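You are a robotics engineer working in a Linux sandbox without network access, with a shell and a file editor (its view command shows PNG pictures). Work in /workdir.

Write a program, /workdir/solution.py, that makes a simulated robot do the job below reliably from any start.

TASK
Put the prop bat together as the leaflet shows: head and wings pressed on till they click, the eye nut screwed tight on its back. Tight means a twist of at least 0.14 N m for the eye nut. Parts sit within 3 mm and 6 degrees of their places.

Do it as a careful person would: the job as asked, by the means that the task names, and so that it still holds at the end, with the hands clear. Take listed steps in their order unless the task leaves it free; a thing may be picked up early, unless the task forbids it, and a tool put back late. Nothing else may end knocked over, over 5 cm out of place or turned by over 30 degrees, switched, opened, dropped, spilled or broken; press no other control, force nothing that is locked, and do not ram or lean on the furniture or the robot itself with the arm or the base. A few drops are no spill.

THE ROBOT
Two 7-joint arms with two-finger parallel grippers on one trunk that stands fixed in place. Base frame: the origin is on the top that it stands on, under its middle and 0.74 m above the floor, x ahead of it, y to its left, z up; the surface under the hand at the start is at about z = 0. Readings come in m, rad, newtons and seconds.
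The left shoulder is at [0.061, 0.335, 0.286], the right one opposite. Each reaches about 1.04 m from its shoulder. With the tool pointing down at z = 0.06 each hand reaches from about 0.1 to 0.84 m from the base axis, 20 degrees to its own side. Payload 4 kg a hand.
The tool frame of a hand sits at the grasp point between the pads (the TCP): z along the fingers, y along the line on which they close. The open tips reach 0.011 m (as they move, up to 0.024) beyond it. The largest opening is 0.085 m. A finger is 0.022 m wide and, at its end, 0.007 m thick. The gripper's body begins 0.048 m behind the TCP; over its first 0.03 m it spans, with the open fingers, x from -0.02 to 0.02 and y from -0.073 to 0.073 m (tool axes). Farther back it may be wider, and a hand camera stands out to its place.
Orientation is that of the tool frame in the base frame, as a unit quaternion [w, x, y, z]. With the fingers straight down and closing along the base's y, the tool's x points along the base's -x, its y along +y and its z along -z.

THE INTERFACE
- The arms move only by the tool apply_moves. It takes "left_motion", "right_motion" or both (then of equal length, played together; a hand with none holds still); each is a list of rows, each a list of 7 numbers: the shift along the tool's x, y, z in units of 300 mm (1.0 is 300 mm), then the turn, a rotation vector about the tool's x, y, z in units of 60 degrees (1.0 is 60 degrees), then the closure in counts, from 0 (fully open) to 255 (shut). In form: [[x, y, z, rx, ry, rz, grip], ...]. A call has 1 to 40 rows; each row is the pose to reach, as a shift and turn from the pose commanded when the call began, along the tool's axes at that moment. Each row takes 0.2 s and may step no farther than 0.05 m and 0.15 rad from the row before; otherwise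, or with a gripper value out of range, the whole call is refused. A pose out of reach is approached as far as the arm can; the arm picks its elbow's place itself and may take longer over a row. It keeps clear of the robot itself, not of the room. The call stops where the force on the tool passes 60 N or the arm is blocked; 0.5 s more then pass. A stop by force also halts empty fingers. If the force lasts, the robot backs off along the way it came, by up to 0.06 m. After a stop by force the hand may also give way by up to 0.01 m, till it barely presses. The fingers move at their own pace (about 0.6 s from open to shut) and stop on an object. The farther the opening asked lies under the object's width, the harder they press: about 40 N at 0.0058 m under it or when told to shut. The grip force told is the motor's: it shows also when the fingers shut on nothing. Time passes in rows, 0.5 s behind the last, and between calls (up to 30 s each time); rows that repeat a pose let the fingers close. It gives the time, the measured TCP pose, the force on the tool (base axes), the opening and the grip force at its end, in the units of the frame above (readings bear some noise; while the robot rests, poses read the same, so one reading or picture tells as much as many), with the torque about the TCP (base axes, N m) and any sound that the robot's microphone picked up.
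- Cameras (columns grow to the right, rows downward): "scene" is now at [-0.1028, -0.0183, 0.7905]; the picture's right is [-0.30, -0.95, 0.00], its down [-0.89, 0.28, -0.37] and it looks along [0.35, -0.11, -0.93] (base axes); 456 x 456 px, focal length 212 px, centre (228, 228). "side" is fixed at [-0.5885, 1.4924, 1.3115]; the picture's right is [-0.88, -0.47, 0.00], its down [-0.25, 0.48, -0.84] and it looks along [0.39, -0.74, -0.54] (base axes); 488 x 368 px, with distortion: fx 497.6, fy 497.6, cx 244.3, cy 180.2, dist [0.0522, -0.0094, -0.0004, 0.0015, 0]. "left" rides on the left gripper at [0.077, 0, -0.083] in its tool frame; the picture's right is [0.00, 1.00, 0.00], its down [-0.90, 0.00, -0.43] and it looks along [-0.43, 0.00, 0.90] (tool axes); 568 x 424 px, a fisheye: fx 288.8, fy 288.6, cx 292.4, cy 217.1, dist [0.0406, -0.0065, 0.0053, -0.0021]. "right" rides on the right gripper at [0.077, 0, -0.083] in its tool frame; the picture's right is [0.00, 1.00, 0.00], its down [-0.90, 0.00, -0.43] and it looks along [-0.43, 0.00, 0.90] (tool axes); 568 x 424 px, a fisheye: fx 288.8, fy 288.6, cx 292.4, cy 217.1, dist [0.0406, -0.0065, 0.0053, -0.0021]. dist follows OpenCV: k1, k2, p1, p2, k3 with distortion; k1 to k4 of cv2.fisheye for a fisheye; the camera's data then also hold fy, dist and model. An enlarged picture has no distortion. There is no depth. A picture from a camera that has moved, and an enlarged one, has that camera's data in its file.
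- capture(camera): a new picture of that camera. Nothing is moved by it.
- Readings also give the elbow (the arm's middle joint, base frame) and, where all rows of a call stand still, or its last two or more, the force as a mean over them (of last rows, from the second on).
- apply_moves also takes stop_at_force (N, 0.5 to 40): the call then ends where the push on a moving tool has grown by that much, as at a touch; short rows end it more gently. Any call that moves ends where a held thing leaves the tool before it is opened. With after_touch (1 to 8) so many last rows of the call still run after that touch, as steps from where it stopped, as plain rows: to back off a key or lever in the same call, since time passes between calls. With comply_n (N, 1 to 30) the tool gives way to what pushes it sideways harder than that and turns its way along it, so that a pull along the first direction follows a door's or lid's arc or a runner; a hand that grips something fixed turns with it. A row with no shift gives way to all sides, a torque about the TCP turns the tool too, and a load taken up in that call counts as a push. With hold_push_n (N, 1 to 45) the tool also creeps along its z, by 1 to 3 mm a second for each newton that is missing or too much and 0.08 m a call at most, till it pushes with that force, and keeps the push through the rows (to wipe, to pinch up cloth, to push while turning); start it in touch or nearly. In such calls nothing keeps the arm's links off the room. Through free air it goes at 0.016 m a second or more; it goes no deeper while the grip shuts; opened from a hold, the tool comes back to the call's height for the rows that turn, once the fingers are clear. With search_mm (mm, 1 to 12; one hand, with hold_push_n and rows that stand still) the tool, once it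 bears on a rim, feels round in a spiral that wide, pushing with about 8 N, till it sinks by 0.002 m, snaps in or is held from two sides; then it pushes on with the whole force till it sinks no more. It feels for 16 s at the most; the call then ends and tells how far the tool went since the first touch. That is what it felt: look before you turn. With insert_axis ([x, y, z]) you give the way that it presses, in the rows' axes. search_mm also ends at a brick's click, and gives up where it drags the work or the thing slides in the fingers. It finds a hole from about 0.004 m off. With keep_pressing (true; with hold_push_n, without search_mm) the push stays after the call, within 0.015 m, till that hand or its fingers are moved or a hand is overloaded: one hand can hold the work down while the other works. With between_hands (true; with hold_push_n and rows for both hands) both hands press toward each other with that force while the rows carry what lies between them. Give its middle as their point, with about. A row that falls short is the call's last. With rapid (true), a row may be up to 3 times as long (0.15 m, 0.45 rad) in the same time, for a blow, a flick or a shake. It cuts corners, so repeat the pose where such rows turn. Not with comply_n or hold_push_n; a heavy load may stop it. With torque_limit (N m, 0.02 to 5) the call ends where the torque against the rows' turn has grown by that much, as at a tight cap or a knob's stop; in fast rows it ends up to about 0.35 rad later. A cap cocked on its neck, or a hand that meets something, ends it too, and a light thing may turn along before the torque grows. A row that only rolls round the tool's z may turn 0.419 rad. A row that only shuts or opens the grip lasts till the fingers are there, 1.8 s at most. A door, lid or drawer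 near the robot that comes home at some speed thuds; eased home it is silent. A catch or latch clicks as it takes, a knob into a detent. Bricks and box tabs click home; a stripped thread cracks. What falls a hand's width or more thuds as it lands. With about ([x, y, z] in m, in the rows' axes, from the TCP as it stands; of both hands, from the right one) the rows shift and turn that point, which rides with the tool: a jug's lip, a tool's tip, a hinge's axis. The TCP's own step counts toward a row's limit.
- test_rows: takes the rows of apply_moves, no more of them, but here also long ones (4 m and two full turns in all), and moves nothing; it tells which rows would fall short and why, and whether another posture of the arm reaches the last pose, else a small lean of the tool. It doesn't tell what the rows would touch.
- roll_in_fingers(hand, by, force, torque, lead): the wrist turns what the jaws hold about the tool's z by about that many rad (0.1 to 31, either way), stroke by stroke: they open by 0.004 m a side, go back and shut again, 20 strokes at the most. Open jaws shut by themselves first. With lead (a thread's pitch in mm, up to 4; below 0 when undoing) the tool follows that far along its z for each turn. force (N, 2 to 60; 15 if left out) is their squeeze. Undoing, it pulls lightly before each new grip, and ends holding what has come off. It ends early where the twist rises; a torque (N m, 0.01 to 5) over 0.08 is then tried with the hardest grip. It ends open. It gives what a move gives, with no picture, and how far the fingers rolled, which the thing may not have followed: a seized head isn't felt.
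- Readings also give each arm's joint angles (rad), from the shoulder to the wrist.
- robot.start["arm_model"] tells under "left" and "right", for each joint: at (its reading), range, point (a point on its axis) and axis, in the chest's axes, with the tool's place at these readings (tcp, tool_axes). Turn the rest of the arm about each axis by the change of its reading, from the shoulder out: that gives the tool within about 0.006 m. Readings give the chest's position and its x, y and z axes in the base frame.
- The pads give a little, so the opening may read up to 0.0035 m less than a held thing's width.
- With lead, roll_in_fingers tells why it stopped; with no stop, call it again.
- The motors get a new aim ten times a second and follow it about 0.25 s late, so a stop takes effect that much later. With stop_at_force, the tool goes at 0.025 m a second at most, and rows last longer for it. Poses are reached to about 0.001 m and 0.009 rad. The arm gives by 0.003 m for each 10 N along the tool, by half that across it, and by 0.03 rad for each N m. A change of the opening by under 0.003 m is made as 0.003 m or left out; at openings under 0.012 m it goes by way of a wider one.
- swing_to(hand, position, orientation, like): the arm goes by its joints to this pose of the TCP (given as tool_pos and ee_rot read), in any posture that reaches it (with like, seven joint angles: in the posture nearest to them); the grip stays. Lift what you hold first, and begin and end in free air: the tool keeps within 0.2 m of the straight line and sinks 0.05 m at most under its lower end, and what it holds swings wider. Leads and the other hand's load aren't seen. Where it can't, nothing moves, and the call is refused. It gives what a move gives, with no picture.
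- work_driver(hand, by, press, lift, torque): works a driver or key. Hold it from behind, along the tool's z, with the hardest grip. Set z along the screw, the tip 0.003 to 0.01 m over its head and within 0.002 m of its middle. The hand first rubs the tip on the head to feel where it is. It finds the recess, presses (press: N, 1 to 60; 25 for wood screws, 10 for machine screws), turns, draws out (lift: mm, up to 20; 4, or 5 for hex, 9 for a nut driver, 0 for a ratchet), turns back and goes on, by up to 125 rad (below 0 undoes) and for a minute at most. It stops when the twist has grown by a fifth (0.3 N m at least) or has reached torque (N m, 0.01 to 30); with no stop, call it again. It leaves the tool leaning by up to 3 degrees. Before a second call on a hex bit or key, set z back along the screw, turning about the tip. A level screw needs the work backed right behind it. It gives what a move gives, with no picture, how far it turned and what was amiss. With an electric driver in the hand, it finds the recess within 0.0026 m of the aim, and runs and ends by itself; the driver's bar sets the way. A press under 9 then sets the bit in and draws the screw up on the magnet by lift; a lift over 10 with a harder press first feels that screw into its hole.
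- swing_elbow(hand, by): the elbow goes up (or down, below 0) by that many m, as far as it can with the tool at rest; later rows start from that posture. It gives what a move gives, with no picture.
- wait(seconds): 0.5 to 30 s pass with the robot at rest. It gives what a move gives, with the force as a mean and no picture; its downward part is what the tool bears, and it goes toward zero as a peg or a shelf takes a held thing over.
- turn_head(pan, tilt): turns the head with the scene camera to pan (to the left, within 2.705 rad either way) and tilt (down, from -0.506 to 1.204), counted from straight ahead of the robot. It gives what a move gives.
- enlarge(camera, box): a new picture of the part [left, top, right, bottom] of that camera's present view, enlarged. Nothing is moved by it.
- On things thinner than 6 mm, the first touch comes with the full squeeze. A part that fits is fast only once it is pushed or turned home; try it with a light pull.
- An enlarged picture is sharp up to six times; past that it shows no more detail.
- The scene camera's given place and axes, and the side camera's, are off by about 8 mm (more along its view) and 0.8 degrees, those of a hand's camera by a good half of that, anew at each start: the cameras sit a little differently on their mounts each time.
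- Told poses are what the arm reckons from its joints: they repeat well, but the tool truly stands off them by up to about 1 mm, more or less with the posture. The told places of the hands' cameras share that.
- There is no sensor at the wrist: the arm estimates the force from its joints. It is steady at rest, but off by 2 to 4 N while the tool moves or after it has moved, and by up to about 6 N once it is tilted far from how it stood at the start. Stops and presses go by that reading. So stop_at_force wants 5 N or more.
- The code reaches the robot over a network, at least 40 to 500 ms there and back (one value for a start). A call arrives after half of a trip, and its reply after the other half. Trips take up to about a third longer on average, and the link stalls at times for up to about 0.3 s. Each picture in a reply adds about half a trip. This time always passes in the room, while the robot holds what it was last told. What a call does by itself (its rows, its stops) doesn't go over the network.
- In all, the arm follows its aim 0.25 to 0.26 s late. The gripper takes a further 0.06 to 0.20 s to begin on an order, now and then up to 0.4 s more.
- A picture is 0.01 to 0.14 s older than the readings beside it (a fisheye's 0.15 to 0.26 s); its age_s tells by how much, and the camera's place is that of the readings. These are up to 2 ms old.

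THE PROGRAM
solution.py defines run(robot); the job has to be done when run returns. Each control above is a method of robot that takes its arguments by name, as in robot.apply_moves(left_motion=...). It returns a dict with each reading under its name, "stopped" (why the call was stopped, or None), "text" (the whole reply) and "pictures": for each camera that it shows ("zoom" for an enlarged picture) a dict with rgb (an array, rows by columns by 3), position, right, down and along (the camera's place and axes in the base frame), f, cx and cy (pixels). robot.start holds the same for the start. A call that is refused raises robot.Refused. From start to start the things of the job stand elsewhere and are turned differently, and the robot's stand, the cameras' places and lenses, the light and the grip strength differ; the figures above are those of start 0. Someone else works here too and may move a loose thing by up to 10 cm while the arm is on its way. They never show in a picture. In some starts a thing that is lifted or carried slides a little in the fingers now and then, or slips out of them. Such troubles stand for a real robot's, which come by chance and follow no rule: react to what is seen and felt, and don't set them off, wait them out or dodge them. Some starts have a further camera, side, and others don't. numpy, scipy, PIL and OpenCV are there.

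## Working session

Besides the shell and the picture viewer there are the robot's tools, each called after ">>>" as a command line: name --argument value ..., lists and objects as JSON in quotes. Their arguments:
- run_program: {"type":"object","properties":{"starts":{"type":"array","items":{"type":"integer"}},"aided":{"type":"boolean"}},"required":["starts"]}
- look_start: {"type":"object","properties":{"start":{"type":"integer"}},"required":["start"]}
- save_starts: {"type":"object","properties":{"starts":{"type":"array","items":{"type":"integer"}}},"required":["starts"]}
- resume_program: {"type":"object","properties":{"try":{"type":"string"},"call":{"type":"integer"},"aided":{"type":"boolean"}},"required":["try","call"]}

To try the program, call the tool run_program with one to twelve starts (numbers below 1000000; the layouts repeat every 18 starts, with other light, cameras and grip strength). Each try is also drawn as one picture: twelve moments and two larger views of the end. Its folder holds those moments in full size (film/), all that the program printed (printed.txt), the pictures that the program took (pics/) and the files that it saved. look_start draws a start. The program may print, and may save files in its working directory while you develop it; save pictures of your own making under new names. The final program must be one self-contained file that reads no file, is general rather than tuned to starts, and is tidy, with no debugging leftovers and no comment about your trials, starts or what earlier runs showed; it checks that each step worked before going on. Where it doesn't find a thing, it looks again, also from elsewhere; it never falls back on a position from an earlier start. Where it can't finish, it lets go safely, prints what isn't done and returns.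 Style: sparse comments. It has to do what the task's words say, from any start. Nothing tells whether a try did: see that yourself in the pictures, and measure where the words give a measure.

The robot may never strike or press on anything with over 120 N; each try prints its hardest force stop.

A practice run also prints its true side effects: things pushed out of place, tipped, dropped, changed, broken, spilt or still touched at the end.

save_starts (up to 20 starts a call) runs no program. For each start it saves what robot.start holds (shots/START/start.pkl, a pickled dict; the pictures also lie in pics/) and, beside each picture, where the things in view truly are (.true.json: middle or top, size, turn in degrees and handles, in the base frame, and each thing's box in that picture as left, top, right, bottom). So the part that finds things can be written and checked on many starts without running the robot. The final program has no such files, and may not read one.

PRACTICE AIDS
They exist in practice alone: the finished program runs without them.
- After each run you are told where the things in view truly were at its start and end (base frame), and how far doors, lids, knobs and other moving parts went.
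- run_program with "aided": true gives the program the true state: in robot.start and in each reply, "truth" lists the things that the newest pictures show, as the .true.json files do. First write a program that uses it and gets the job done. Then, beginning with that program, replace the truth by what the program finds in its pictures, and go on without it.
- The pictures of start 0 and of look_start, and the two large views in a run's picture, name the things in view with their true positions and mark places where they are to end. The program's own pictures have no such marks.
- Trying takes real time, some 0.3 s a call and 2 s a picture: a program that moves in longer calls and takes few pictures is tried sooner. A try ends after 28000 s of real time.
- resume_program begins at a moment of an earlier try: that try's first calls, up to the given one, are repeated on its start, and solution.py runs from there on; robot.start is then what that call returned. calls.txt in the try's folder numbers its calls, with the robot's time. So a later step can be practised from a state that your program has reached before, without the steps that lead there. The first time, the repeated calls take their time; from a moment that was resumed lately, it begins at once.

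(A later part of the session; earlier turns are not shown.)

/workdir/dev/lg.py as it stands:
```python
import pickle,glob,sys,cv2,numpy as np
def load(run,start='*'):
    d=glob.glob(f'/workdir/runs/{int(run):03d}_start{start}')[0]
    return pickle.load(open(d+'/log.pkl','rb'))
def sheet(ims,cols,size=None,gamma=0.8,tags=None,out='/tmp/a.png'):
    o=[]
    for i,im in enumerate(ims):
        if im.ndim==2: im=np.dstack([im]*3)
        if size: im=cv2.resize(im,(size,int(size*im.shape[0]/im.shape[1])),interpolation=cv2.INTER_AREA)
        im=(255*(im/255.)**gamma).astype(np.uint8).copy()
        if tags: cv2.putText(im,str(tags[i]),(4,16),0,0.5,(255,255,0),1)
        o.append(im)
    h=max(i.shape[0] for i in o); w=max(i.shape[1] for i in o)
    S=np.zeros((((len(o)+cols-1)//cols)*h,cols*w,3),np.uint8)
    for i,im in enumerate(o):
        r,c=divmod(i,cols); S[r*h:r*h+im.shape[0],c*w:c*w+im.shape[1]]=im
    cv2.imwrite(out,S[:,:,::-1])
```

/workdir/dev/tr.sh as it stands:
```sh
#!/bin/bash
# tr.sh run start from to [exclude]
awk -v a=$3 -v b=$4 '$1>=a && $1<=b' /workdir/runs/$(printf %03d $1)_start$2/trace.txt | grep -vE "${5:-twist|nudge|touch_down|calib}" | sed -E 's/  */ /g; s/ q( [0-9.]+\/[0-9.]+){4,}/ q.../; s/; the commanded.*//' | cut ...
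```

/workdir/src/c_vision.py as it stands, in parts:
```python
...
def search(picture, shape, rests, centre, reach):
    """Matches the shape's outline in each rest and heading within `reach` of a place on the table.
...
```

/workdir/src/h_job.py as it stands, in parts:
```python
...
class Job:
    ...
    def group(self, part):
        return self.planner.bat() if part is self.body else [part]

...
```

View /workdir/runs/028_start6/film.png

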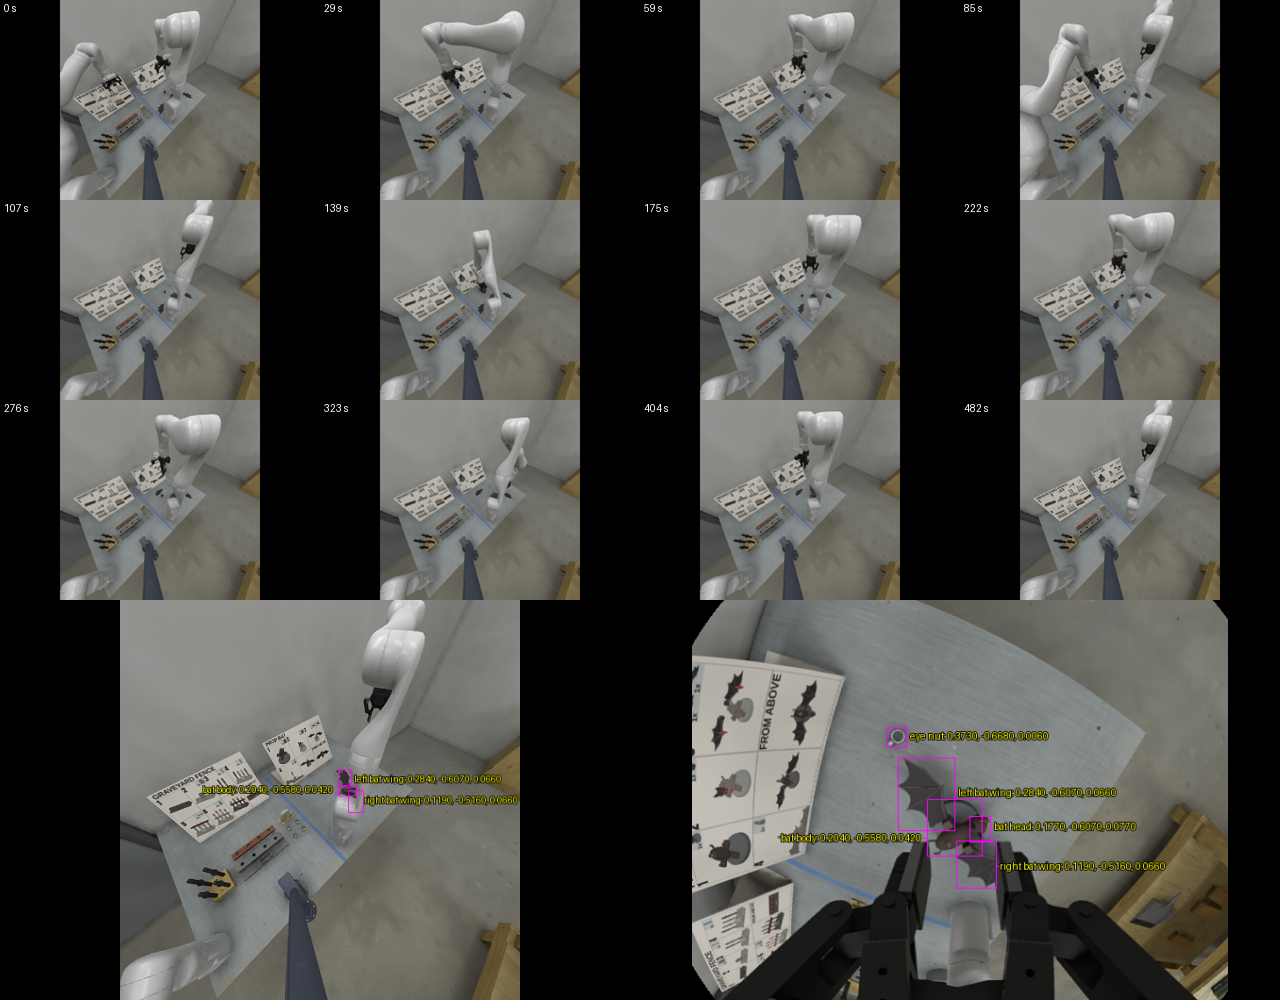

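```bash
cd /workdir/dev && python fv.py 28 6 16 && cat ns.py nuts.py
```

```text
import sys,glob
sys.path.insert(0,'/workdir/dev')
from lg import *
for _f in sorted(glob.glob('/workdir/src/*.py')): exec(compile(open(_f).read(),_f,'exec'))
np.set_printoptions(precision=2,suppress=True,linewidth=200)
def toolpose(o,side):
    w,x,y,z=o[side+'_ee_rot']; return pose(o[side+'_tool_pos'],Rotation.from_quat([x,y,z,w]).as_rotvec())
def shots(run,start):
    st,L=load(run,start); last=st; out=[]
    for n,kw,o in L:
        if 'left_tool_pos' in o: last=o
        if n in('capture','enlarge'):
            s=kw['camera']; out.append(dict(kind=n,side=s,box=kw.get('box'),data=list(o['pictures'].values())[0],tool=toolpose(last,s),gap=last[s+'_finger_gap'],truth=o.get('truth')))
    return st,out
MID={'bat head':[5.3,0,24.7],'eye nut':[0,0,18.7],'bat body':[-1.6,0,42],'left bat wing':[-4.3,63.5,7.7],'right bat wing':[-4.3,-63.5,7.7]}
def truepose(t):
    T=flat(0,0,t['yaw']*DEG)@pose(turn=(t['tilt']*DEG,0,0)); T[:3,3]=np.array(t['centre'])-T[:3,:3]@MID[t['name']]*MM; return T
def draw(pic,shape,T,im=None,col=(0,255,0)):
    im=pic.data['rgb'].copy() if im is None else im
    for u in outline(pic,shape,T)[1]:
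        x,y=np.round(u).astype(int)
        if 0<=y<im.shape[0] and 0<=x<im.shape[1]: im[y:y+1+(im.shape[0]>450),x:x+1+(im.shape[0]>450)]=col if not pic.hidden[y,x] else (255,0,0)
    return im
def mapim(h,floor=None):
    im=cv2.applyColorMap(np.clip(h/0.3*255,0,255).astype(np.uint8),cv2.COLORMAP_JET)[:,:,::-1].copy(); im[h==0]=(90,90,90)
    if floor is not None: im[floor&(h==0)]=230
    return np.ascontiguousarray(im[::-1,::-1])
RUNS=[(17,18)]+[(18,s) for s in (19,20,21,22,23,24,25,26,27,30,31,32)]
import glob,re,sys
T=[];F=[]
for f in sorted(glob.glob('/workdir/runs/02[2-9]_start*/trace.txt')):
    for l in open(f):
        if 'examine -> eye' in l:
            q=max(float(x) for x in re.findall(r'(\d\.\d\d)/\d\.\d\d',l)); m=re.search(r'err \[(.*?)\]',l)
            e=max(abs(float(x)) for x in m.group(1).split()) if m else 999
            (T if e<15 else F).append((q,f.split('/')[3],int(re.search(r'pic (\d+)',l).group(1)),'None' not in l))
print('true',sorted(T)[:8],len(T)); print('false',sorted(F)[::-1][:10],len(F))
```

View /tmp/a.png

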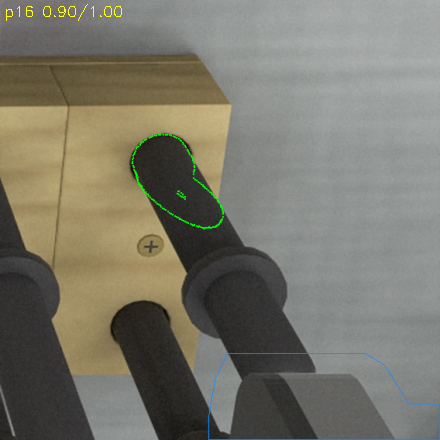

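```bash
cd /workdir && dev/tr.sh 28 15 55 420 'twist|nudge|touch_down|calib'; awk '$1>=200 && $1<=210' runs/028_start15/moves.txt; cat runs/028_start15/printed.txt
```

```text
 59 examine -> head 1.00 [235.4 87.1 7.8] y101 t71 pic 24 q 1.00/1.00 err [ 0.4 -0.5 -0.2] yaw -0.4 tilt 71.1/71
 71 take -> z 29.0 F [0.1 2.9 1. ] gap 37.2 g 40 off [-0.3 0. 0. ] [-0.1 -0.2 -0.1] q3 -0.2
 76 in_hand -> pic 25 q 1.00/0.77 moved [-0.3 -0.1 0.5] [-1. -0.1 0.7] err [ 0.3 -0.1 -0.4] yaw -0.2 tilt 0.4/0 gap 37.2
 82 step left wing left g0 > [350. -60. 0.] y-60 t0
 90 examine -> left wing 0.98 [230.6 -12.4 0.7] y-85 t0 pic 26 q 0.98/1.00 err [ 0.5 -0.9 0.3] yaw -0.3 tilt 0.2/0
 100 take -> z 30.6 F [-1. -0.6 1.1] gap 16.0 g 40 off [0.1 0. 0.1] [-0. -0.1 -0.1] q3 -0.0
 104 in_hand -> pic 27 q 0.97/0.76 moved [-0.3 0. 1.1] [-0. 0.8 0.3] err [ 1.2 -1.2 0. ] yaw -1.1 tilt 0.6/0 gap 16.0
 113 step eye nut right g1 > [430. 100. 0.] y60 t0
 122 examine -> eye nut 0.94 [ 316.3 -268. 10. ] y35 t102 pic 28 q 0.94/1.00 err [ 0.8 -0. 0.1] yaw -0.2 tilt 102.1/102
 136 take -> z 24.8 F [ 0.2 -1.1 -1.8] gap 28.7 g 40 off [-0.6 0. -0.6] [-0.1 -0.2 0. ] q3 -0.0
 141 in_hand -> pic 29 q 0.85/0.64 moved [-0.1 -0.4 -0. ] [-0.6 4.4 -0. ] err [0. 0.4 0.8] yaw 3.4 tilt 4.4/1 gap 28.7
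 150 step head left g0 seat 0
 159 examine -> head 1.00 [271. 99.1 0.5] y-60 t0 pic 30 q 1.00/1.00 err [0.7 0.4 0.2] yaw -0.1 tilt 0.4/0
 171 take -> z 38.5 F [ 0.3 -0.8 1. ] gap 37.2 g 40 off [-0.1 -0. 0.3] [-0.2 0.2 -0.4] q3 -0.1
 176 in_hand -> pic 31 q 0.99/0.78 moved [-0.2 0. 0.6] [ 0.4 -0.3 -0. ] err [-0.2 -0.8 -0.1] yaw -0.3 tilt 0.4/0 gap 37.2
 181 line_up -> pic 32 q 0.98/0.96 0.99/0.97 body err [ 0.4 -0.5 0.6] yaw -0.5 tilt 0.2/0 off [ 0.2 -0. 13. ] home z 91.2 z 104.2 F [-0.1 -0.6 -0.6] gap 37.2 g 40
 182 slip_on -> off [0. 0.2 6.6]
 202 in_hand -> pic 33 q 0.79/0.71 moved [ 2.8 -0. -6. ] [-8.9 12.4 1.6] err [-0.2 -2.4 3.1] yaw -5.0 tilt 14.4/8 gap 36.4
 203 SETBACK in line_up the bat is not where it was
 206 EVENT apply_moves stopped in row 17 (left hand): the force on the tool passed its limit at 72 N (the readings are from after the stop)
 206 SETBACK in follow the left arm was held up
 210 scan (1, -0.2)
 218 examine -> body 0.99 [319.1 -15.4 0.7] y-111 t0 pic 36 q 0.03/0.94 0.03/0.94 0.99/1.00 err [-0.3 0.9 0.7] yaw 0.3 tilt 0.3/0
 218 scan (0, -0.2)
 223 scan (0, 0.05)
 228 examine -> head 0.97 [226.6 84.6 16.8] y-5 t90 pic 39 q... err [ 0.4 -0.2 1. ] yaw -0.4 tilt 89.7/90
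 228 step head right g76 > [510. 220. 0.] y-30 t0
 235 examine -> head 0.95 [225.4 84.8 16.4] y-6 t90 pic 40 q 0.95/1.00 err [-0.9 -0.1 0.4] yaw -0.6 tilt 90.3/90
 253 take -> z 31.1 F [ 1.2 -0.3 1. ] gap 29.6 g 40 off [0.3 0. 1.2] [-0.1 -0.3 0.1] q3 0.1
 258 in_hand -> pic 41 q 1.00/0.61 moved [0.4 0.5 0.2] [ 3.1 0.5 -2.3] err [0.1 1.1 0.6] yaw -0.9 tilt 0.5/1 gap 29.2
 265 step head left g1 seat 0
 274 examine -> head 1.00 [510.2 220.2 0.3] y-29 t0 pic 42 q 1.00/1.00 err [-0. -0.4 -0. ] yaw 0.1 tilt 0.3/0
 282 take -> z 38.0 F [0.1 1. 0. ] gap 37.2 g 40 off [-0. 0. 0.3] [ 0.2 -0.2 0.4] q3 -0.0
 286 in_hand -> pic 43 q 1.00/0.79 moved [-0.2 0. -0.7] [-0.1 -0.4 -0.1] err [ 0.1 0.4 -0.3] yaw 0.2 tilt 0.4/0 gap 37.2
 293 line_up -> pic 44 q 0.99/0.74 0.99/0.75 body err [-1. -0.9 0.3] yaw 0.4 tilt 0.1/0 off [-0.3 0.5 12.6] home z 89.5 z 102.1 F [-1. 0.6 1.1] gap 37.2 g 40
 295 slip_on -> off [0.9 0.2 6.5]
 302 EVENT apply_moves None ['heard: snap'] [37.2, 52.0]
 306 step left wing right g19 > [ 230. -180. 0.] y120 t0
 315 examine -> left wing 0.95 [378.7 -45.7 0.9] y-64 t0 pic 45 q... err [0.8 0.2 0.5] yaw -0.8 tilt 0.4/0
 315 take -> None
 315 NOPLAN next_move ['left wing', False] 0s
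 315 SLOW body_move ['left wing'] 8s
 315 step body left g0 > [230. -40. 0.] y-140 t0
 324 examine -> body 0.98 [319. -16.8 0.5] y-110 t0 pic 46 q 0.98/1.00 err [-0.2 -0.3 0.5] yaw -0.4 tilt 0.4/0
 336 take -> z 73.7 F [-0.5 -0.5 2. ] gap 36.7 g 39 off [-0.1 0. -0.4] [ 0. -0.1 0. ] q3 0.0
 339 EVENT apply_moves stopped in row 4 (left hand): the held thing left the tool
 339 SETBACK in follow the left arm was held up
 343 scan (0, 0.05)
 350 examine -> body 0.83 [351.3 -16. 0.9] y-105 t0 pic 48 q... err [-0.4 -0.3 -1.1] yaw -0.4 tilt 0.4/3
 350 NOPLAN next_move ['left wing', False] 0s
 350 SLOW body_move ['left wing'] 7s
 350 step body left g1 > [230. -80. 0.] y-80 t0
 356 examine -> body 0.97 [352.4 -16. 2. ] y-105 t1 pic 49 q 0.97/0.88 err [-0.1 -0.4 -0. ] yaw -0.1 tilt 1.2/3
 368 take -> z 75.1 F [-0.6 0.1 1. ] gap 37.2 g 40 off [-0.6 0. -0.6] [ 0.3 -0.1 -0.2] q3 -0.0
 372 in_hand -> pic 50 q... moved [ 0.2 0.1 -0.3] [ 1.3 -0.2 -0.3] err [ 0.2 -0.6 0.8] yaw 0.2 tilt 1.1/1 gap 37.2
 381 step left wing left g0 seat 0
 389 examine -> left wing 0.89 [403.9 -50.7 0.5] y-55 t0 pic 51 q 0.21/1.00 0.89/1.00 err [ 0.7 -0.1 0.2] yaw -0.3 tilt 0.1/0
 389 take -> None
 389 step left wing left g0 seat 0
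 397 examine -> left wing 0.90 [404. -50.6 0.6] y-55 t0 pic 52 q 0.90/1.00 err [0.8 0. 0.5] yaw -0.4 tilt 0.1/0
 409 take -> z 31.2 F [-0.1 -0.4 1.6] gap 16.0 g 40 off [0.2 0. 0.8] [ 0.2 -0.3 0.2] q3 0.0
 413 in_hand -> pic 53 q 0.96/0.66 moved [-0.3 -0. 0.8] [0. 0.4 0.1] err [ 0.2 -0.8 0.6] yaw -0.4 tilt 0.3/0 gap 16.0
 416 line_up -> pic 54 q 0.99/0.53 0.99/0.64 body err [ 0. -0.6 0.3] yaw 0.1 tilt 0.1/0 off [ 0.1 0. 12.9] home z 89.7 z 102.6 F [-0.2 0.8 1.4] gap 16.0 g 40
 417 slip_on -> off [0.1 0.2 4.3]
201 apply l 5 p [ 242.3 -167.2  168.2] F [-0.8 -1.3 -8.3] T [-0.4  3.1  1.5] gap 36.4 q [ 1.   0.7 -0.6  1.5  0.7  1.1 -0.2]
204 apply l 3 p [ 241.9 -167.2  168.5] F [-1.5 -0.5 -7. ] T [2.2 1.3 2.6] gap 36.4 q [ 1.   0.7 -0.6  1.5  0.7  1.1 -0.2]
206 apply l 19 p [291.8 -13.2 136.3] F [-0.7 -0.5 -0.9] T [0.8 0.6 1.5] gap 36.7 q [ 0.8  0.5 -0.3  1.9  0.3  0.9 -1.2]
207 apply l 3 p [291.  -13.2 135.5] F [-0.9 -0.1 -0.6] T [-0.3  0.3  1.7] gap 36.7 q [ 0.8  0.5 -0.3  1.9  0.3  0.9 -1.2]
208 apply l 1 p [291.1 -13.1 135.7] F [-1.1 -0.8  0.7] T [-0.1 -0.5  2.2] gap 52.0 q [ 0.8  0.5 -0.3  1.9  0.3  0.9 -1.2]
209 apply l 1 p [291.1 -13.1 135.6] F [-1.  -0.8  0.7] T [-0.1 -0.5  2.1] gap 52.0 q [ 0.8  0.5 -0.3  1.9  0.3  0.9 -1.2]
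210 apply l 4 p [291.  -15.9 182.8] F [-0.2  1.3 -1.2] T [-2.3  2.9 -2.3] gap 52.0 q [ 0.8  0.4 -0.4  1.8  0.3  1.  -1.1]
the bat is not where it was
the left arm was held up
The bat is assembled.
```

View /workdir/runs/028_start8/film.png

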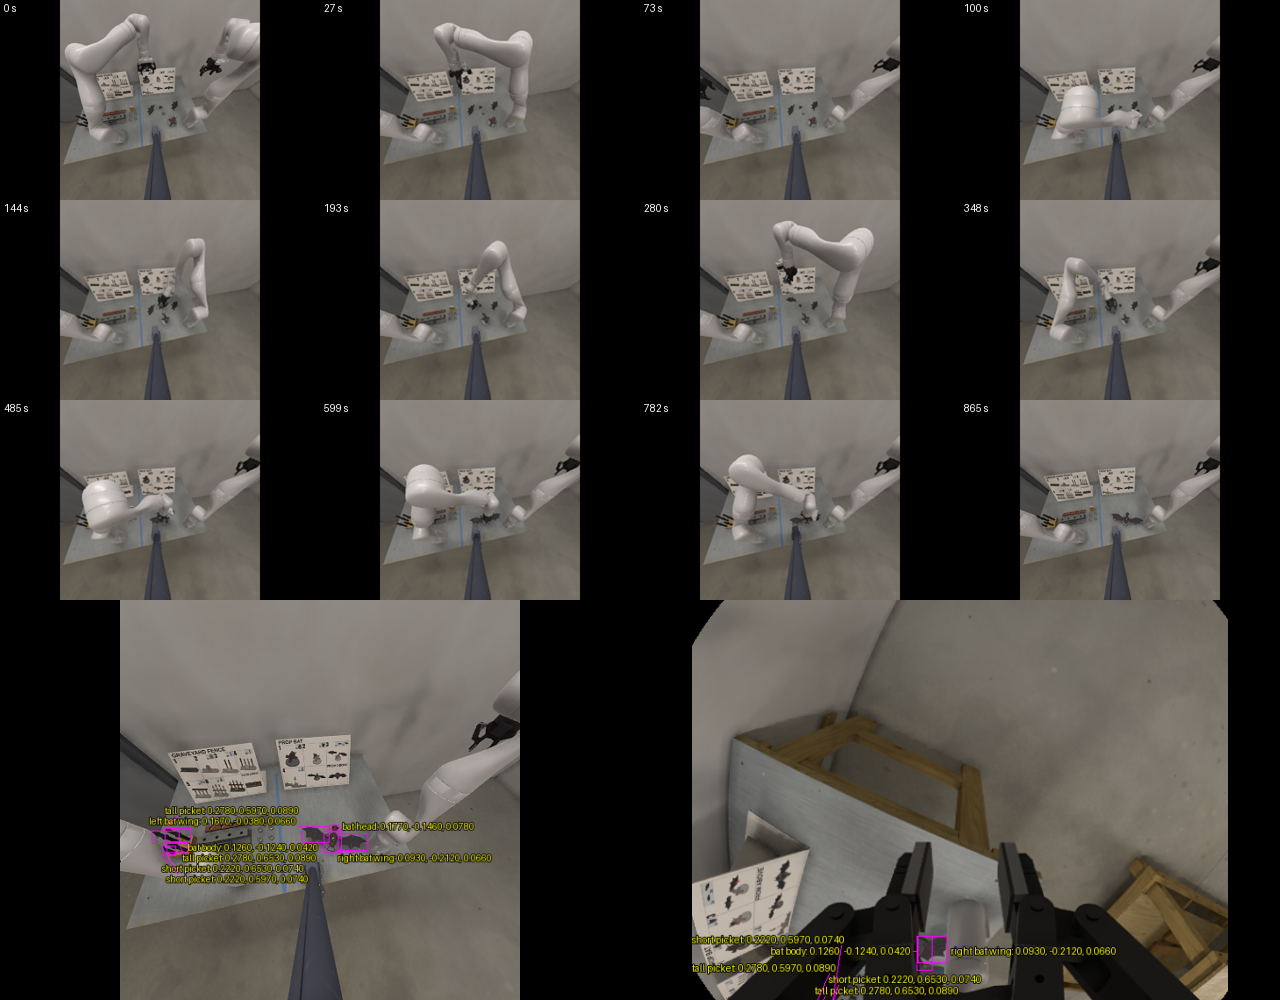

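```bash
cd /workdir && awk '$1>=176 && $1<=206' runs/028_start15/moves.txt; cat dev/press.py; cd dev; python press.py 28; python fv.py 28 15 31,32,33,34
```

```text
178 apply l 5 p [ 184.4 -160.7  141.5] F [-0.5 -0.9  0.3] T [ 1.2 -0.4  1.1] gap 37.2 q [ 1.1  0.7 -0.6  1.6  0.7  1.1 -0.3]
179 apply l 3 p [ 183.5 -160.9  104.1] F [0.1 0.1 0.4] T [-1.3  1.   1.5] gap 37.2 q [ 1.1  0.7 -0.6  1.7  0.8  1.  -0.4]
180 apply l 2 p [ 184.6 -161.4  104.1] F [-0.6 -0.5 -0.3] T [1.  1.2 0.1] gap 37.2 q [ 1.1  0.7 -0.6  1.6  0.8  1.  -0.4]
181 apply l 2 p [ 184.5 -161.2  104.2] F [-0.1 -0.6 -0.6] T [1.3 1.9 0.8] gap 37.2 q [ 1.1  0.7 -0.6  1.7  0.8  1.  -0.4]
182 apply l 7 p [ 184.3 -161.    97.8] F [-0.9  0.5  2.8] T [1.7 0.7 1.4] gap 37.2 q [ 1.1  0.8 -0.6  1.7  0.8  1.  -0.4]
183 apply l 3 p [ 184.3 -160.6   97.2] F [-1.1  1.3  4.8] T [1.3 0.6 1. ] gap 37.2 q [ 1.1  0.8 -0.6  1.7  0.8  1.  -0.4]
184 apply l 3 p [ 184.2 -160.7   96.8] F [-1.4  2.2  7. ] T [1.5 0.2 1.1] gap 37.2 q [ 1.1  0.8 -0.6  1.7  0.8  1.  -0.4]
185 apply l 3 p [ 184.5 -161.2   96.5] F [-1.5  3.   9.5] T [2.1 0.4 1.2] gap 37.2 q [ 1.1  0.8 -0.6  1.7  0.8  1.  -0.4]
186 apply l 3 p [ 184.2 -161.8   95.3] F [-1.6  2.8 10.4] T [2.7 0.2 0.9] gap 37.2 q [ 1.1  0.8 -0.6  1.7  0.8  1.  -0.4]
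187 apply l 3 p [ 184.2 -162.7   94.6] F [-1.3  1.9 10.5] T [ 1.3 -0.4  1.9] gap 37.2 q [ 1.1  0.8 -0.6  1.7  0.8  0.9 -0.4]
188 apply l 3 p [ 184.2 -162.7   94.3] F [-2.3  1.8 13.2] T [ 2.3 -0.2  1. ] gap 37.2 q [ 1.1  0.8 -0.6  1.7  0.8  0.9 -0.4]
189 apply l 3 p [ 184.1 -162.8   94.1] F [-2.1  2.2 15.5] T [ 2.3 -0.4  1.9] gap 37.2 q [ 1.1  0.8 -0.6  1.7  0.8  0.9 -0.4]
190 apply l 3 p [ 184.3 -163.1   93.9] F [-2.1  2.5 16.5] T [2.8 0.  1.8] gap 37.2 q [ 1.1  0.8 -0.6  1.7  0.8  0.9 -0.4]
191 apply l 3 p [ 184.1 -163.5   93.2] F [-2.1  3.3 19.7] T [ 3.6 -1.5  3.2] gap 37.2 q [ 1.1  0.8 -0.6  1.7  0.8  0.9 -0.4]
192 apply l 3 p [ 184.  -163.6   93. ] F [-1.8  3.9 20.6] T [ 3.8 -1.1  3.6] gap 37.2 q [ 1.1  0.8 -0.6  1.7  0.8  0.9 -0.4]
193 apply l 3 p [ 184.  -163.7   92.6] F [-1.7  4.6 23.5] T [ 4.  -1.7  3.7] gap 37.2 q [ 1.1  0.8 -0.6  1.7  0.8  0.9 -0.4]
194 apply l 3 p [ 184.8 -164.    91.6] F [-0.5  2.8 23.8] T [ 1.3 -2.9  2.1] gap 36.7 q [ 1.1  0.8 -0.5  1.7  0.8  0.9 -0.4]
195 apply l 3 p [ 185.1 -164.1   91.3] F [-0.2  3.4 25. ] T [ 1.3 -3.   2.7] gap 36.7 q [ 1.1  0.8 -0.5  1.7  0.8  0.9 -0.4]
196 apply l 3 p [ 185.6 -164.2   90.8] F [-0.2  3.6 26.1] T [ 0.9 -3.6  3.2] gap 36.7 q [ 1.1  0.8 -0.5  1.7  0.8  0.9 -0.4]
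197 apply l 3 p [ 186.  -164.1   90.4] F [ 0.2  4.1 27.9] T [ 0.9 -4.5  3.7] gap 36.4 q [ 1.1  0.8 -0.5  1.7  0.8  0.9 -0.4]
198 apply l 11 p [ 185.6 -162.6   90.7] F [ 1.9 -3.3 -1.7] T [ 2.6 -2.7  0.8] gap 36.4 q [ 1.1  0.8 -0.6  1.7  0.8  0.9 -0.4]
199 apply l 8 p [ 183.7 -161.4  118.5] F [-2.6 -1.8 -7.3] T [ 2.7  2.7 -0.6] gap 36.4 q [ 1.1  0.7 -0.6  1.6  0.8  1.  -0.4]
201 apply l 5 p [ 242.3 -167.2  168.2] F [-0.8 -1.3 -8.3] T [-0.4  3.1  1.5] gap 36.4 q [ 1.   0.7 -0.6  1.5  0.7  1.1 -0.2]
204 apply l 3 p [ 241.9 -167.2  168.5] F [-1.5 -0.5 -7. ] T [2.2 1.3 2.6] gap 36.4 q [ 1.   0.7 -0.6  1.5  0.7  1.1 -0.2]
206 apply l 19 p [291.8 -13.2 136.3] F [-0.7 -0.5 -0.9] T [0.8 0.6 1.5] gap 36.7 q [ 0.8  0.5 -0.3  1.9  0.3  0.9 -1.2]
import sys,glob,re,numpy as np
num=lambda s:[float(x) for x in re.findall(r'-?\d+\.?\d*',s)]
for run in sys.argv[1:]:
  for d in sorted(glob.glob(f'/workdir/runs/{int(run):03d}_start*'),key=lambda d:int(d.split('start')[1])):
    L=open(d+'/trace.txt').read().split('\n'); part=None; out=[]
    for i,l in enumerate(L):
        m=re.search(r'step (.*) (left|right) g\d+',l)
        if m: part=m.group(1)
        if 'in_hand ->' in l:
            m=re.search(r'err \[(.*?)\]',l); eh=np.array(num(m.group(1))) if m else np.zeros(3)
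        if 'line_up ->' in l and part!='eye nut':
            m=re.search(r'err \[(.*?)\]',l); eb=np.array(num(m.group(1))) if m else np.zeros(3)
            home=num(l.split('home z')[1])[0]; idle=num(l.split(' F ')[1])[2]; first=None; snap=None; top=0
            for j in range(i+1,len(L)):
                if 'snap' in L[j]: snap=num(L[j+1].split('] z')[1])[0]-home; break
                if 'nudge' not in L[j]:
                    if 'touch_down' in L[j]: continue
                    break
                z=num(L[j].split('] z')[1])[0]-home; F=num(L[j].split(' F ')[1])[2]-idle; top=max(top,F)
                if first is None and F>6: first=(z,F)
            out.append(f"{part[0]} e{np.linalg.norm((eb-eh)[:2]):.1f} {first[0]:.1f}@{first[1]:.0f} {top:.0f}N "+('NO' if snap is None else f'{snap:.1f}') if first else f'{part[0]} ?')
    print(d.split('/')[-1][:12].ljust(12),' | '.join(out))
028_start2   h ? | l ? | r ?
028_start5   h ? | l ? | r ?
028_start6   h ? | l ? | r ?
028_start8   h ? | l ? | r ?
028_start13  h ? | l ? | r ?
028_start15  h ? | h ? | l ? | r ?
028_start16  h ? | l ? | r ?
028_start17  h e1.9 7.5@7 7N NO | h e0.9 8.2@7 7N NO | l ? | r ?
```

View /tmp/a.png

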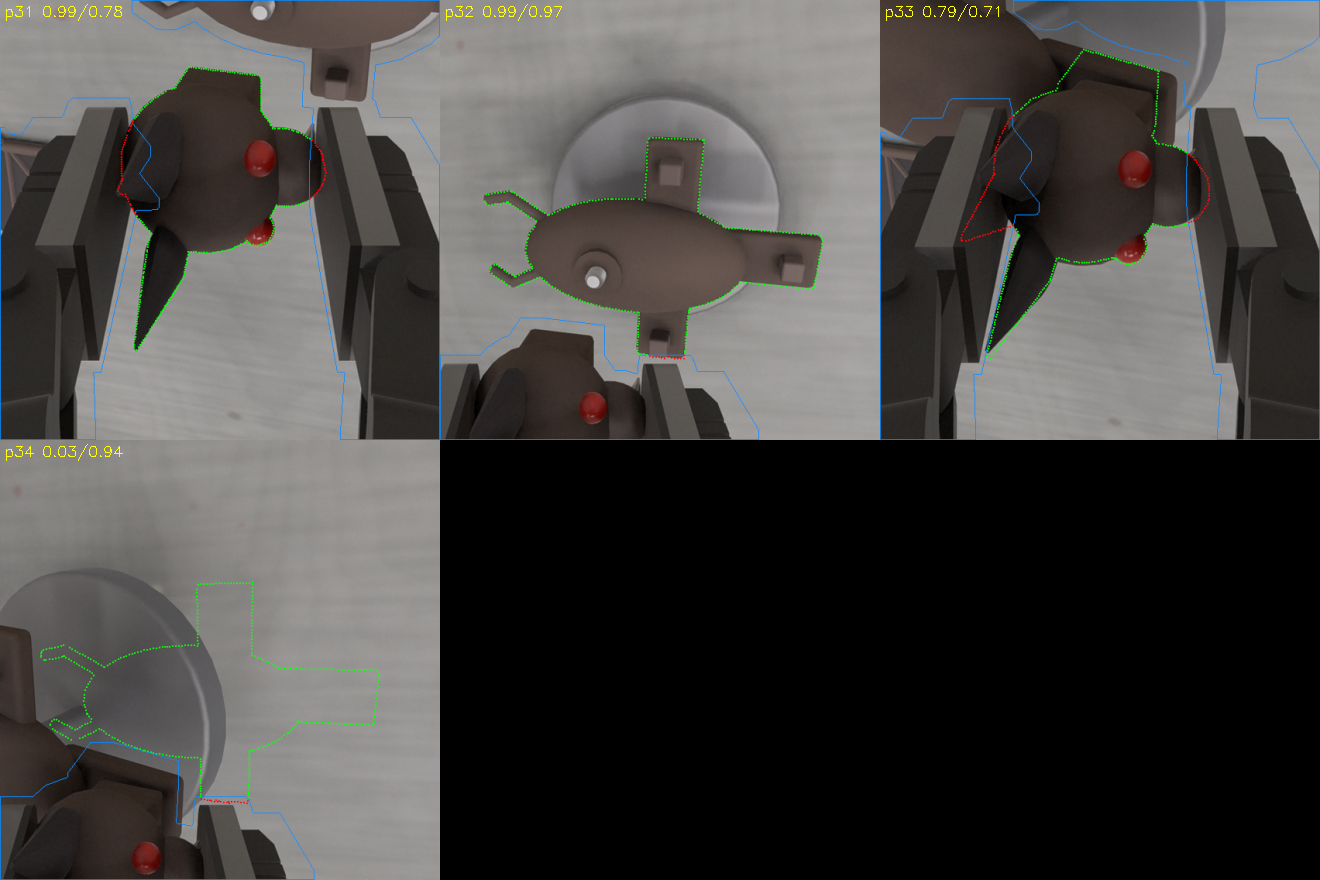

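```bash
cd /workdir/dev && cat > press.py <<'EOF'
import sys,glob,re,numpy as np
num=lambda s:[float(x) for x in re.findall(r'-?\d+\.?\d*',s)]
want=sys.argv[1]
for run in sys.argv[2:]:
  for d in sorted(glob.glob(f'/workdir/runs/{int(run):03d}_start*'),key=lambda d:int(d.split('start')[1])):
    L=open(d+'/trace.txt').read().split('\n'); part=None
    for i,l in enumerate(L):
        m=re.search(r'step (.*) (left|right) g(\d+)',l)
        if m: part=m.group(1); who=m.group(2)[0]+m.group(3)
        if 'in_hand ->' in l:
            m=re.search(r'err \[(.*?)\]',l); eh=np.array(num(m.group(1))) if m else np.zeros(3)
        if 'line_up ->' in l and part!='eye nut' and want in part:
            m=re.search(r'err \[(.*?)\]',l); eb=np.array(num(m.group(1))) if m else np.zeros(3)
            home=num(l.split('home z')[1])[0]; idle=num(l.split(' F ')[1])[2]; out=[]
            for j in range(i+1,len(L)):
                if 'snap' in L[j]: out.append('SNAP'); continue
                if 'slip_on' in L[j]: out.append('|'); continue
                if 'nudge' not in L[j]: break
                if num(L[j].split('->')[1])[2]>0: out.append('^'); continue
                z=num(L[j].split('] z')[1])[0]-home; F=num(L[j].split(' F ')[1])[2]-idle
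                out.append(f'{z:.1f}@{F:.0f}')
            print(d.split('/')[-1][:12].replace('start',''),part[0],who,f'e{np.linalg.norm((eb-eh)[:2]):.1f}',' '.join(out))
EOF
python press.py head 28 25; python press.py wing 28
```

```text
028_2 h l0 e0.9 6.5@4 | 6.0@6 5.4@6 4.5@8 3.9@12 3.4@13 3.1@16 SNAP 0.0@13 ^
028_5 h r0 e1.6 5.9@4 | 5.4@6 5.0@8 4.1@9 3.4@11 SNAP 0.0@7 ^
028_6 h r0 e1.6 5.9@3 | 5.6@4 5.3@8 4.3@8 3.5@11 3.2@13 SNAP -0.5@10 ^
028_8 h l1 e1.2 6.3@6 | 6.1@7 5.6@10 4.7@8 4.2@12 3.7@12 3.3@13 SNAP 0.2@10 ^
028_13 h l0 e0.6 6.5@5 | 6.1@6 5.8@9 5.3@12 4.2@11 4.0@13 3.4@15 3.1@17 SNAP -0.2@13 ^
028_15 h l0 e0.7 6.6@3 | 6.0@5 5.6@8 5.3@10 4.1@11 3.4@11 3.1@14 2.9@16 2.7@17 2.0@20 1.8@21 1.4@24 0.4@24 0.1@26 -0.4@27 -0.8@28 ^
028_15 h l1 e1.7 6.5@4 | 6.3@6 6.0@9 5.7@11 4.3@11 3.8@14 3.5@16 SNAP -0.2@11 ^
028_16 h l0 e1.2 5.9@2 | 5.5@4 5.1@6 3.7@9 3.3@11 2.9@14 SNAP -0.7@9 ^
028_17 h l0 e1.9 7.5@7 ^ 5.7@4 | 5.2@6 4.7@8 4.5@8 3.0@11 2.7@11 2.5@14 2.4@16 2.1@19 1.9@23 1.6@23 1.0@24 0.4@26 0.3@28 0.2@30 ^
028_17 h l0 e0.9 8.2@7 ^ 7.9@6 ^ 5.9@4 | 5.4@6 4.9@8 4.3@10 3.2@12 2.7@15 SNAP -0.8@10 ^
025_0 h l0 e1.2 5.6@4 5.3@6 4.6@8 3.9@9 3.3@12 2.8@14 SNAP -0.7@10 ^
025_2 h r0 e0.7 5.7@4 5.2@7 4.2@10 3.7@10 3.2@14 SNAP -0.3@9 ^
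025_4 h r0 e0.8 5.6@7 5.2@9 4.1@11 3.8@13 3.4@15 2.7@12 SNAP -0.5@12 ^
025_6 h r0 e1.5 5.5@7 5.3@9 5.0@12 3.4@14 2.9@16 2.6@19 SNAP -0.9@12 ^
025_8 h r0 e0.8 5.6@8 4.9@8 3.8@13 3.3@12 3.1@12 SNAP -0.5@10 ^
025_11 h r1 e0.7 5.5@5 5.3@6 5.1@9 3.9@11 3.5@12 3.0@15 2.8@16 2.6@18 2.4@20 2.3@22 0.7@22 0.4@24 0.0@26 SNAP -0.8@28 ^
025_12 h l0 e1.7 6.0@6 5.5@9 4.9@10 4.2@12 3.8@14 3.2@14 SNAP 0.0@12 ^
025_14 h l0 e1.2 6.0@5 5.3@9 4.6@9 4.0@12 3.2@15 SNAP -0.1@8 ^
025_15 h l0 e0.8 6.0@4 5.5@6 5.2@8 4.8@10 3.7@11 3.4@11 2.8@14 2.3@16 SNAP -0.7@12 ^
025_16 h l0 e0.7 6.2@6 5.7@8 5.3@9 3.8@11 3.3@15 3.3@16 SNAP -0.3@12 ^
025_17 h l0 e1.6 8.1@8 7.8@12 7.7@13 7.6@15 6.8@16 6.3@18 5.3@17 3.0@16 3.0@18 2.9@20 2.7@21 1.8@23 1.2@24 -3.3@19 -3.5@20 -3.7@22 ^
025_17 h l0 e1.6 8.3@12 7.9@15 7.7@15 7.4@17 7.3@18 6.3@19 5.8@22 4.2@20 1.0@17 0.9@20 0.8@23 0.3@27 ^
028_2 l l0 e2.1 4.1@1 | 3.1@2 1.3@2 1.2@3 0.8@7 0.6@10 0.5@12 0.3@16 0.1@18 -0.1@20 SNAP -0.7@24 ^
028_2 r l0 e1.1 4.9@-0 | 3.4@-1 2.3@-0 1.1@0 0.9@4 0.9@6 0.7@10 0.7@12 0.6@14 0.5@18 0.4@20 SNAP -0.4@23 ^
028_5 l l2 e2.2 8.5@6 ^ 9.2@5 ^ 4.2@1 | 3.2@-0 1.9@2 1.8@3 1.7@5 1.6@8 1.5@9 1.3@12 1.2@14 1.2@16 1.1@19 1.1@20 SNAP 0.2@22 ^
028_5 r r1 e1.2 4.7@-0 | 3.0@-0 2.0@-0 2.0@5 1.9@8 1.8@13 1.8@15 1.7@20 SNAP 0.8@21 ^
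028_6 l r2 e0.6 4.9@2 | 2.6@2 1.5@2 1.4@5 1.2@11 1.2@14 1.1@18 1.0@21 SNAP 0.1@24 ^
028_6 r r0 e1.9 4.7@2 | 2.9@3 1.8@4 1.6@9 1.4@13 0.9@15 SNAP -0.3@16 ^
028_8 l l1 e1.1 4.3@-1 | 3.1@0 1.6@-1 1.4@2 1.3@6 1.3@8 1.2@12 1.2@14 1.1@19 1.0@21 SNAP 0.1@24 ^
028_8 r l0 e1.4 4.5@1 | 3.2@1 1.3@0 1.2@2 1.0@6 0.9@8 0.8@10 0.8@14 0.7@15 0.6@19 SNAP -0.3@20 ^
028_13 l l0 e1.0 4.5@0 | 3.8@2 2.0@2 1.3@2 0.9@4 0.9@7 0.8@9 0.8@10 0.6@13 0.6@15 0.5@18 0.5@19 0.4@22 0.4@24 SNAP -0.5@26 ^
028_13 r r0 e1.3 4.1@-1 | 3.2@-0 2.3@-2 0.8@-0 0.6@4 0.6@6 0.5@11 0.4@13 0.3@18 SNAP -0.4@20 ^
028_15 l l0 e0.3 4.3@-0 | 3.2@-0 1.7@-0 0.8@2 0.7@5 0.6@9 0.6@11 0.5@13 0.5@17 0.4@19 SNAP -0.5@22 ^
028_15 r r0 e0.9 5.2@0 | 3.3@1 2.1@1 1.0@3 0.8@7 0.7@10 0.6@13 0.3@18 SNAP -0.6@19 ^
028_16 l l0 e1.2 4.9@-1 | 3.4@-0 2.1@0 0.6@2 0.4@6 0.3@7 0.2@11 0.1@15 0.1@16 SNAP -0.6@20 ^
028_16 r r0 e1.3 4.2@-0 | 2.9@-0 1.3@-0 1.0@6 1.0@8 0.9@10 0.7@15 0.6@16 0.6@19 SNAP -0.4@21 ^
028_17 l l0 e0.8 3.4@-1 | 2.7@0 1.4@0 0.7@3 0.6@5 0.4@8 0.4@10 0.3@11 0.2@15 0.2@17 0.1@21 SNAP -0.8@21 ^
028_17 r r2 e0.4 4.8@1 | 3.0@1 2.6@2 2.4@6 2.3@9 1.3@12 SNAP 0.1@12 ^
```

```bash
cd /workdir/dev && sed -n 183,186p ../runs/028_start15/calls.txt | cut -c1-300; cat > drift.py <<'EOF'
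import sys,glob,re,numpy as np
np.set_printoptions(precision=1,suppress=True,linewidth=220)
num=lambda s:[float(x) for x in re.findall(r'-?\d+\.?\d*',s)]
want=sys.argv[1]
for run in sys.argv[2:]:
  for d in sorted(glob.glob(f'/workdir/runs/{int(run):03d}_start*'),key=lambda d:int(d.split('start')[1])):
    L=open(d+'/trace.txt').read().split('\n'); part=None
    M={int(l.split()[0]):l for l in open(d+'/moves.txt')}
    for i,l in enumerate(L):
        m=re.search(r'step (.*) (left|right) g(\d+)',l)
        if m: part=m.group(1); who=m.group(2)[0]+m.group(3)
        if 'line_up ->' in l and part!='eye nut' and want in part:
            n0=int(l.split()[0]); calls=[]; snap=False
            for j in range(i+1,len(L)):
                if 'snap' in L[j]: snap=True; break
                if 'slip_on' in L[j]: calls=calls[-1:]; continue
                if 'nudge' not in L[j]: break
                if num(L[j].split('->')[1])[2]<0: calls.append(int(L[j].split()[0]))
            g=lambda n,k:np.array(num(M[n].split(f' {k} ')[1])[:3])
            a=calls[0]; out=[]
            for b in (calls[min(3,len(calls)-1)],calls[min(6,len(calls)-1)]):
                out.append(f"dp {g(b,'p')-g(a,'p')} dF {g(b,'F')-g(n0,'F')} dT {g(b,'T')-g(n0,'T')}")
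            print(d.split('/')[-1][:12].replace('start',''),who,'OK' if snap else 'NO',len(calls),' | '.join(out),'q',num(M[a].split(' q ')[1])[2::2])
EOF
python drift.py head 28 25
```

```text
183 318.2 s apply_moves
184 319.5 s apply_moves
185 320.9 s apply_moves
186 322.2 s apply_moves
028_2 l0 OK 7 dp [-0.2 -0.3 -2. ] dF [0.  0.9 7.8] dT [1.5 2.9 1.9] | dp [-0.1 -0.7 -3.4] dF [ 0.   3.1 16. ] dT [3.3 3.8 1.2] q [-0.1, -0.1, -2.1]
028_5 r0 OK 5 dp [ 0.4  0.1 -1.8] dF [-2.1 -0.5  8.8] dT [-2.2  0.2  0.8] | dp [ 0.3  0.1 -2.5] dF [-2.1 -0.3 11.2] dT [-1.7  1.1  0.9] q [0.3, -0.3, 1.4]
028_6 r0 OK 6 dp [-0.2 -0.2 -1.6] dF [-2.   1.1  8. ] dT [ 1.  -1.5 -1.3] | dp [ 0.1 -0.6 -2.7] dF [-2.   1.2 13.3] dT [ 2.3 -2.6 -1.4] q [0.4, -0.5, 1.3]
028_8 l1 OK 7 dp [-0.2 -1.1 -1.6] dF [0.3 2.6 8.3] dT [-2.6  2.5  1.4] | dp [ 0.1 -1.9 -3. ] dF [-0.3  2.8 13.3] dT [-2.6  2.6  1.6] q [-0.2, -0.1, 0.5]
028_13 l0 OK 8 dp [ 0.  -0.2 -1.2] dF [ 1.4  3.4 11.7] dT [ 1.2  0.2 -0.3] | dp [ 0.1 -0.4 -3.1] dF [ 0.5  4.1 14.8] dT [1.2 1.6 0.2] q [-0.3, 0.5, -0.9]
028_15 l0 NO 16 dp [ 0.2 -0.2 -1.3] dF [-1.4  3.6 10.1] dT [ 0.8 -1.5  0.4] | dp [-0.1 -1.7 -3.5] dF [-2.2  2.4 13.8] dT [ 1.  -2.1  0.2] q [-0.6, 0.8, -0.4]
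028_15 l1 OK 7 dp [ 0.   0.  -0.8] dF [ 1.5  2.9 11. ] dT [ 3.9 -0.9  1.1] | dp [ 0.1 -0.5 -3. ] dF [ 0.8  4.2 16.4] dT [ 4.6 -0.7  1.5] q [-0.3, 0.4, 2.1]
028_16 l0 OK 6 dp [-0.1 -0.2 -2.2] dF [-2.   3.1  9.4] dT [ 0.9 -1.9  0.7] | dp [-0.1 -0.4 -3. ] dF [-0.7  2.9 13.8] dT [ 2.4 -1.8  1. ] q [-0.4, 0.5, -1.1]
028_17 l0 NO 15 dp [ 0.1 -0.7 -1.2] dF [ 1.1 -1.5  8.2] dT [ 1.9  0.2 -0.4] | dp [-0.1 -1.7 -3.2] dF [ 1.8  0.3 13.7] dT [4.1 0.2 1. ] q [-0.6, 0.8, -0.6]
028_17 l0 OK 6 dp [-0.2 -0.2 -1.6] dF [0.3 1.8 9.9] dT [ 0.6 -3.   1.7] | dp [-0.2 -0.2 -3.2] dF [-0.3  3.5 15.3] dT [ 0.4 -3.4  1.3] q [-0.5, 1.1, -1.0]
025_0 l0 OK 6 dp [ 0.3  0.  -1.7] dF [-3.6  3.   9.2] dT [ 1.  -2.8  0.3] | dp [ 0.7 -0.4 -2.8] dF [-4.5  3.6 14.3] dT [ 2.2 -3.7  0.1] q [0.0, 0.2, -0.9]
025_2 r0 OK 5 dp [ 0.1  0.4 -2. ] dF [-2.6 -0.6  9.7] dT [ 2.2 -0.1  0.4] | dp [ 0.1  0.4 -2.5] dF [-2.7 -0.5 14.3] dT [2.6 1.8 0.8] q [-0.2, -0.2, 1.0]
025_4 r0 OK 6 dp [ 0.4  0.3 -1.8] dF [-3.6  0.9 12.8] dT [-3.7  0.1  1.3] | dp [ 0.6  0.8 -2.9] dF [-4.6  1.7 11.5] dT [-3.3 -0.7  1.1] q [0.2, -0.3, 1.2]
025_6 r0 OK 6 dp [ 0.1 -0.3 -2.1] dF [ 0.7  2.8 13.8] dT [2.  1.5 1.7] | dp [ 0.3 -0.4 -2.9] dF [ 2.2  2.1 19.1] dT [3.  0.3 1.2] q [0.2, -0.4, 1.2]
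025_8 r0 OK 5 dp [ 0.2  0.4 -2.3] dF [ 0.3 -0.5 11.6] dT [-0.3 -1.8  0.1] | dp [ 0.1  0.3 -2.5] dF [ 0.2  0.5 12.5] dT [-0.1 -1.7 -0.4] q [-0.5, 0.3, 1.4]
025_11 r1 OK 13 dp [ 0.3  1.1 -1.6] dF [-0.6 -1.8 11. ] dT [-1.7 -2.9  0. ] | dp [ 0.5  1.9 -2.7] dF [-0.7 -4.4 16.2] dT [ 1.3 -4.6  1.9] q [-0.6, 0.8, -0.7]
025_12 l0 OK 6 dp [-0.1 -0.3 -1.8] dF [ 1.4  3.8 11.8] dT [-1.1  4.9 -0.3] | dp [ 0.3 -1.1 -2.8] dF [ 0.2  3.  14.3] dT [-3.8  0.7 -2. ] q [-0.3, 0.6, -0.3]
025_14 l0 OK 5 dp [ 0.  -0.1 -2. ] dF [-0.7  0.8 11.8] dT [ 0.5  1.1 -1.7] | dp [ 0.  -0.4 -2.8] dF [-0.8  1.2 15.4] dT [ 2.  -1.3 -1.2] q [-0.1, 0.3, -1.2]
025_15 l0 OK 8 dp [ 0.  -0.1 -1.2] dF [-1.1  1.9  9.6] dT [ 2.6 -1.2  0.8] | dp [-0.1 -0.9 -3.2] dF [-1.2  1.8 13.6] dT [ 3.1 -0.6  1.6] q [-0.6, 0.9, -0.5]
025_16 l0 OK 6 dp [ 0.  -0.1 -2.4] dF [-2.   0.5 11.2] dT [ 4.  -3.   1.1] | dp [ 0.  -0.5 -2.9] dF [-1.9  1.1 16. ] dT [ 4.9 -2.9  1.3] q [-0.6, 0.6, -1.2]
025_17 l0 NO 16 dp [ 0.1 -2.3 -0.5] dF [ 1.8 -1.2 15.5] dT [-0.7  2.4 -0.8] | dp [ 0.4 -5.5 -2.8] dF [ 2.8 -4.7 17.3] dT [-1.   1.5 -0.8] q [-0.6, 0.8, -0.6]
025_17 l0 NO 12 dp [-0.3 -2.5 -0.9] dF [-2.9 -0.4 17.3] dT [ 1.4 -0.2  1.2] | dp [-0.3 -4.3 -2.5] dF [-2.6 -3.  22. ] dT [-1.4 -1.9  0.7] q [0.7, 0.8, -0.5]
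```

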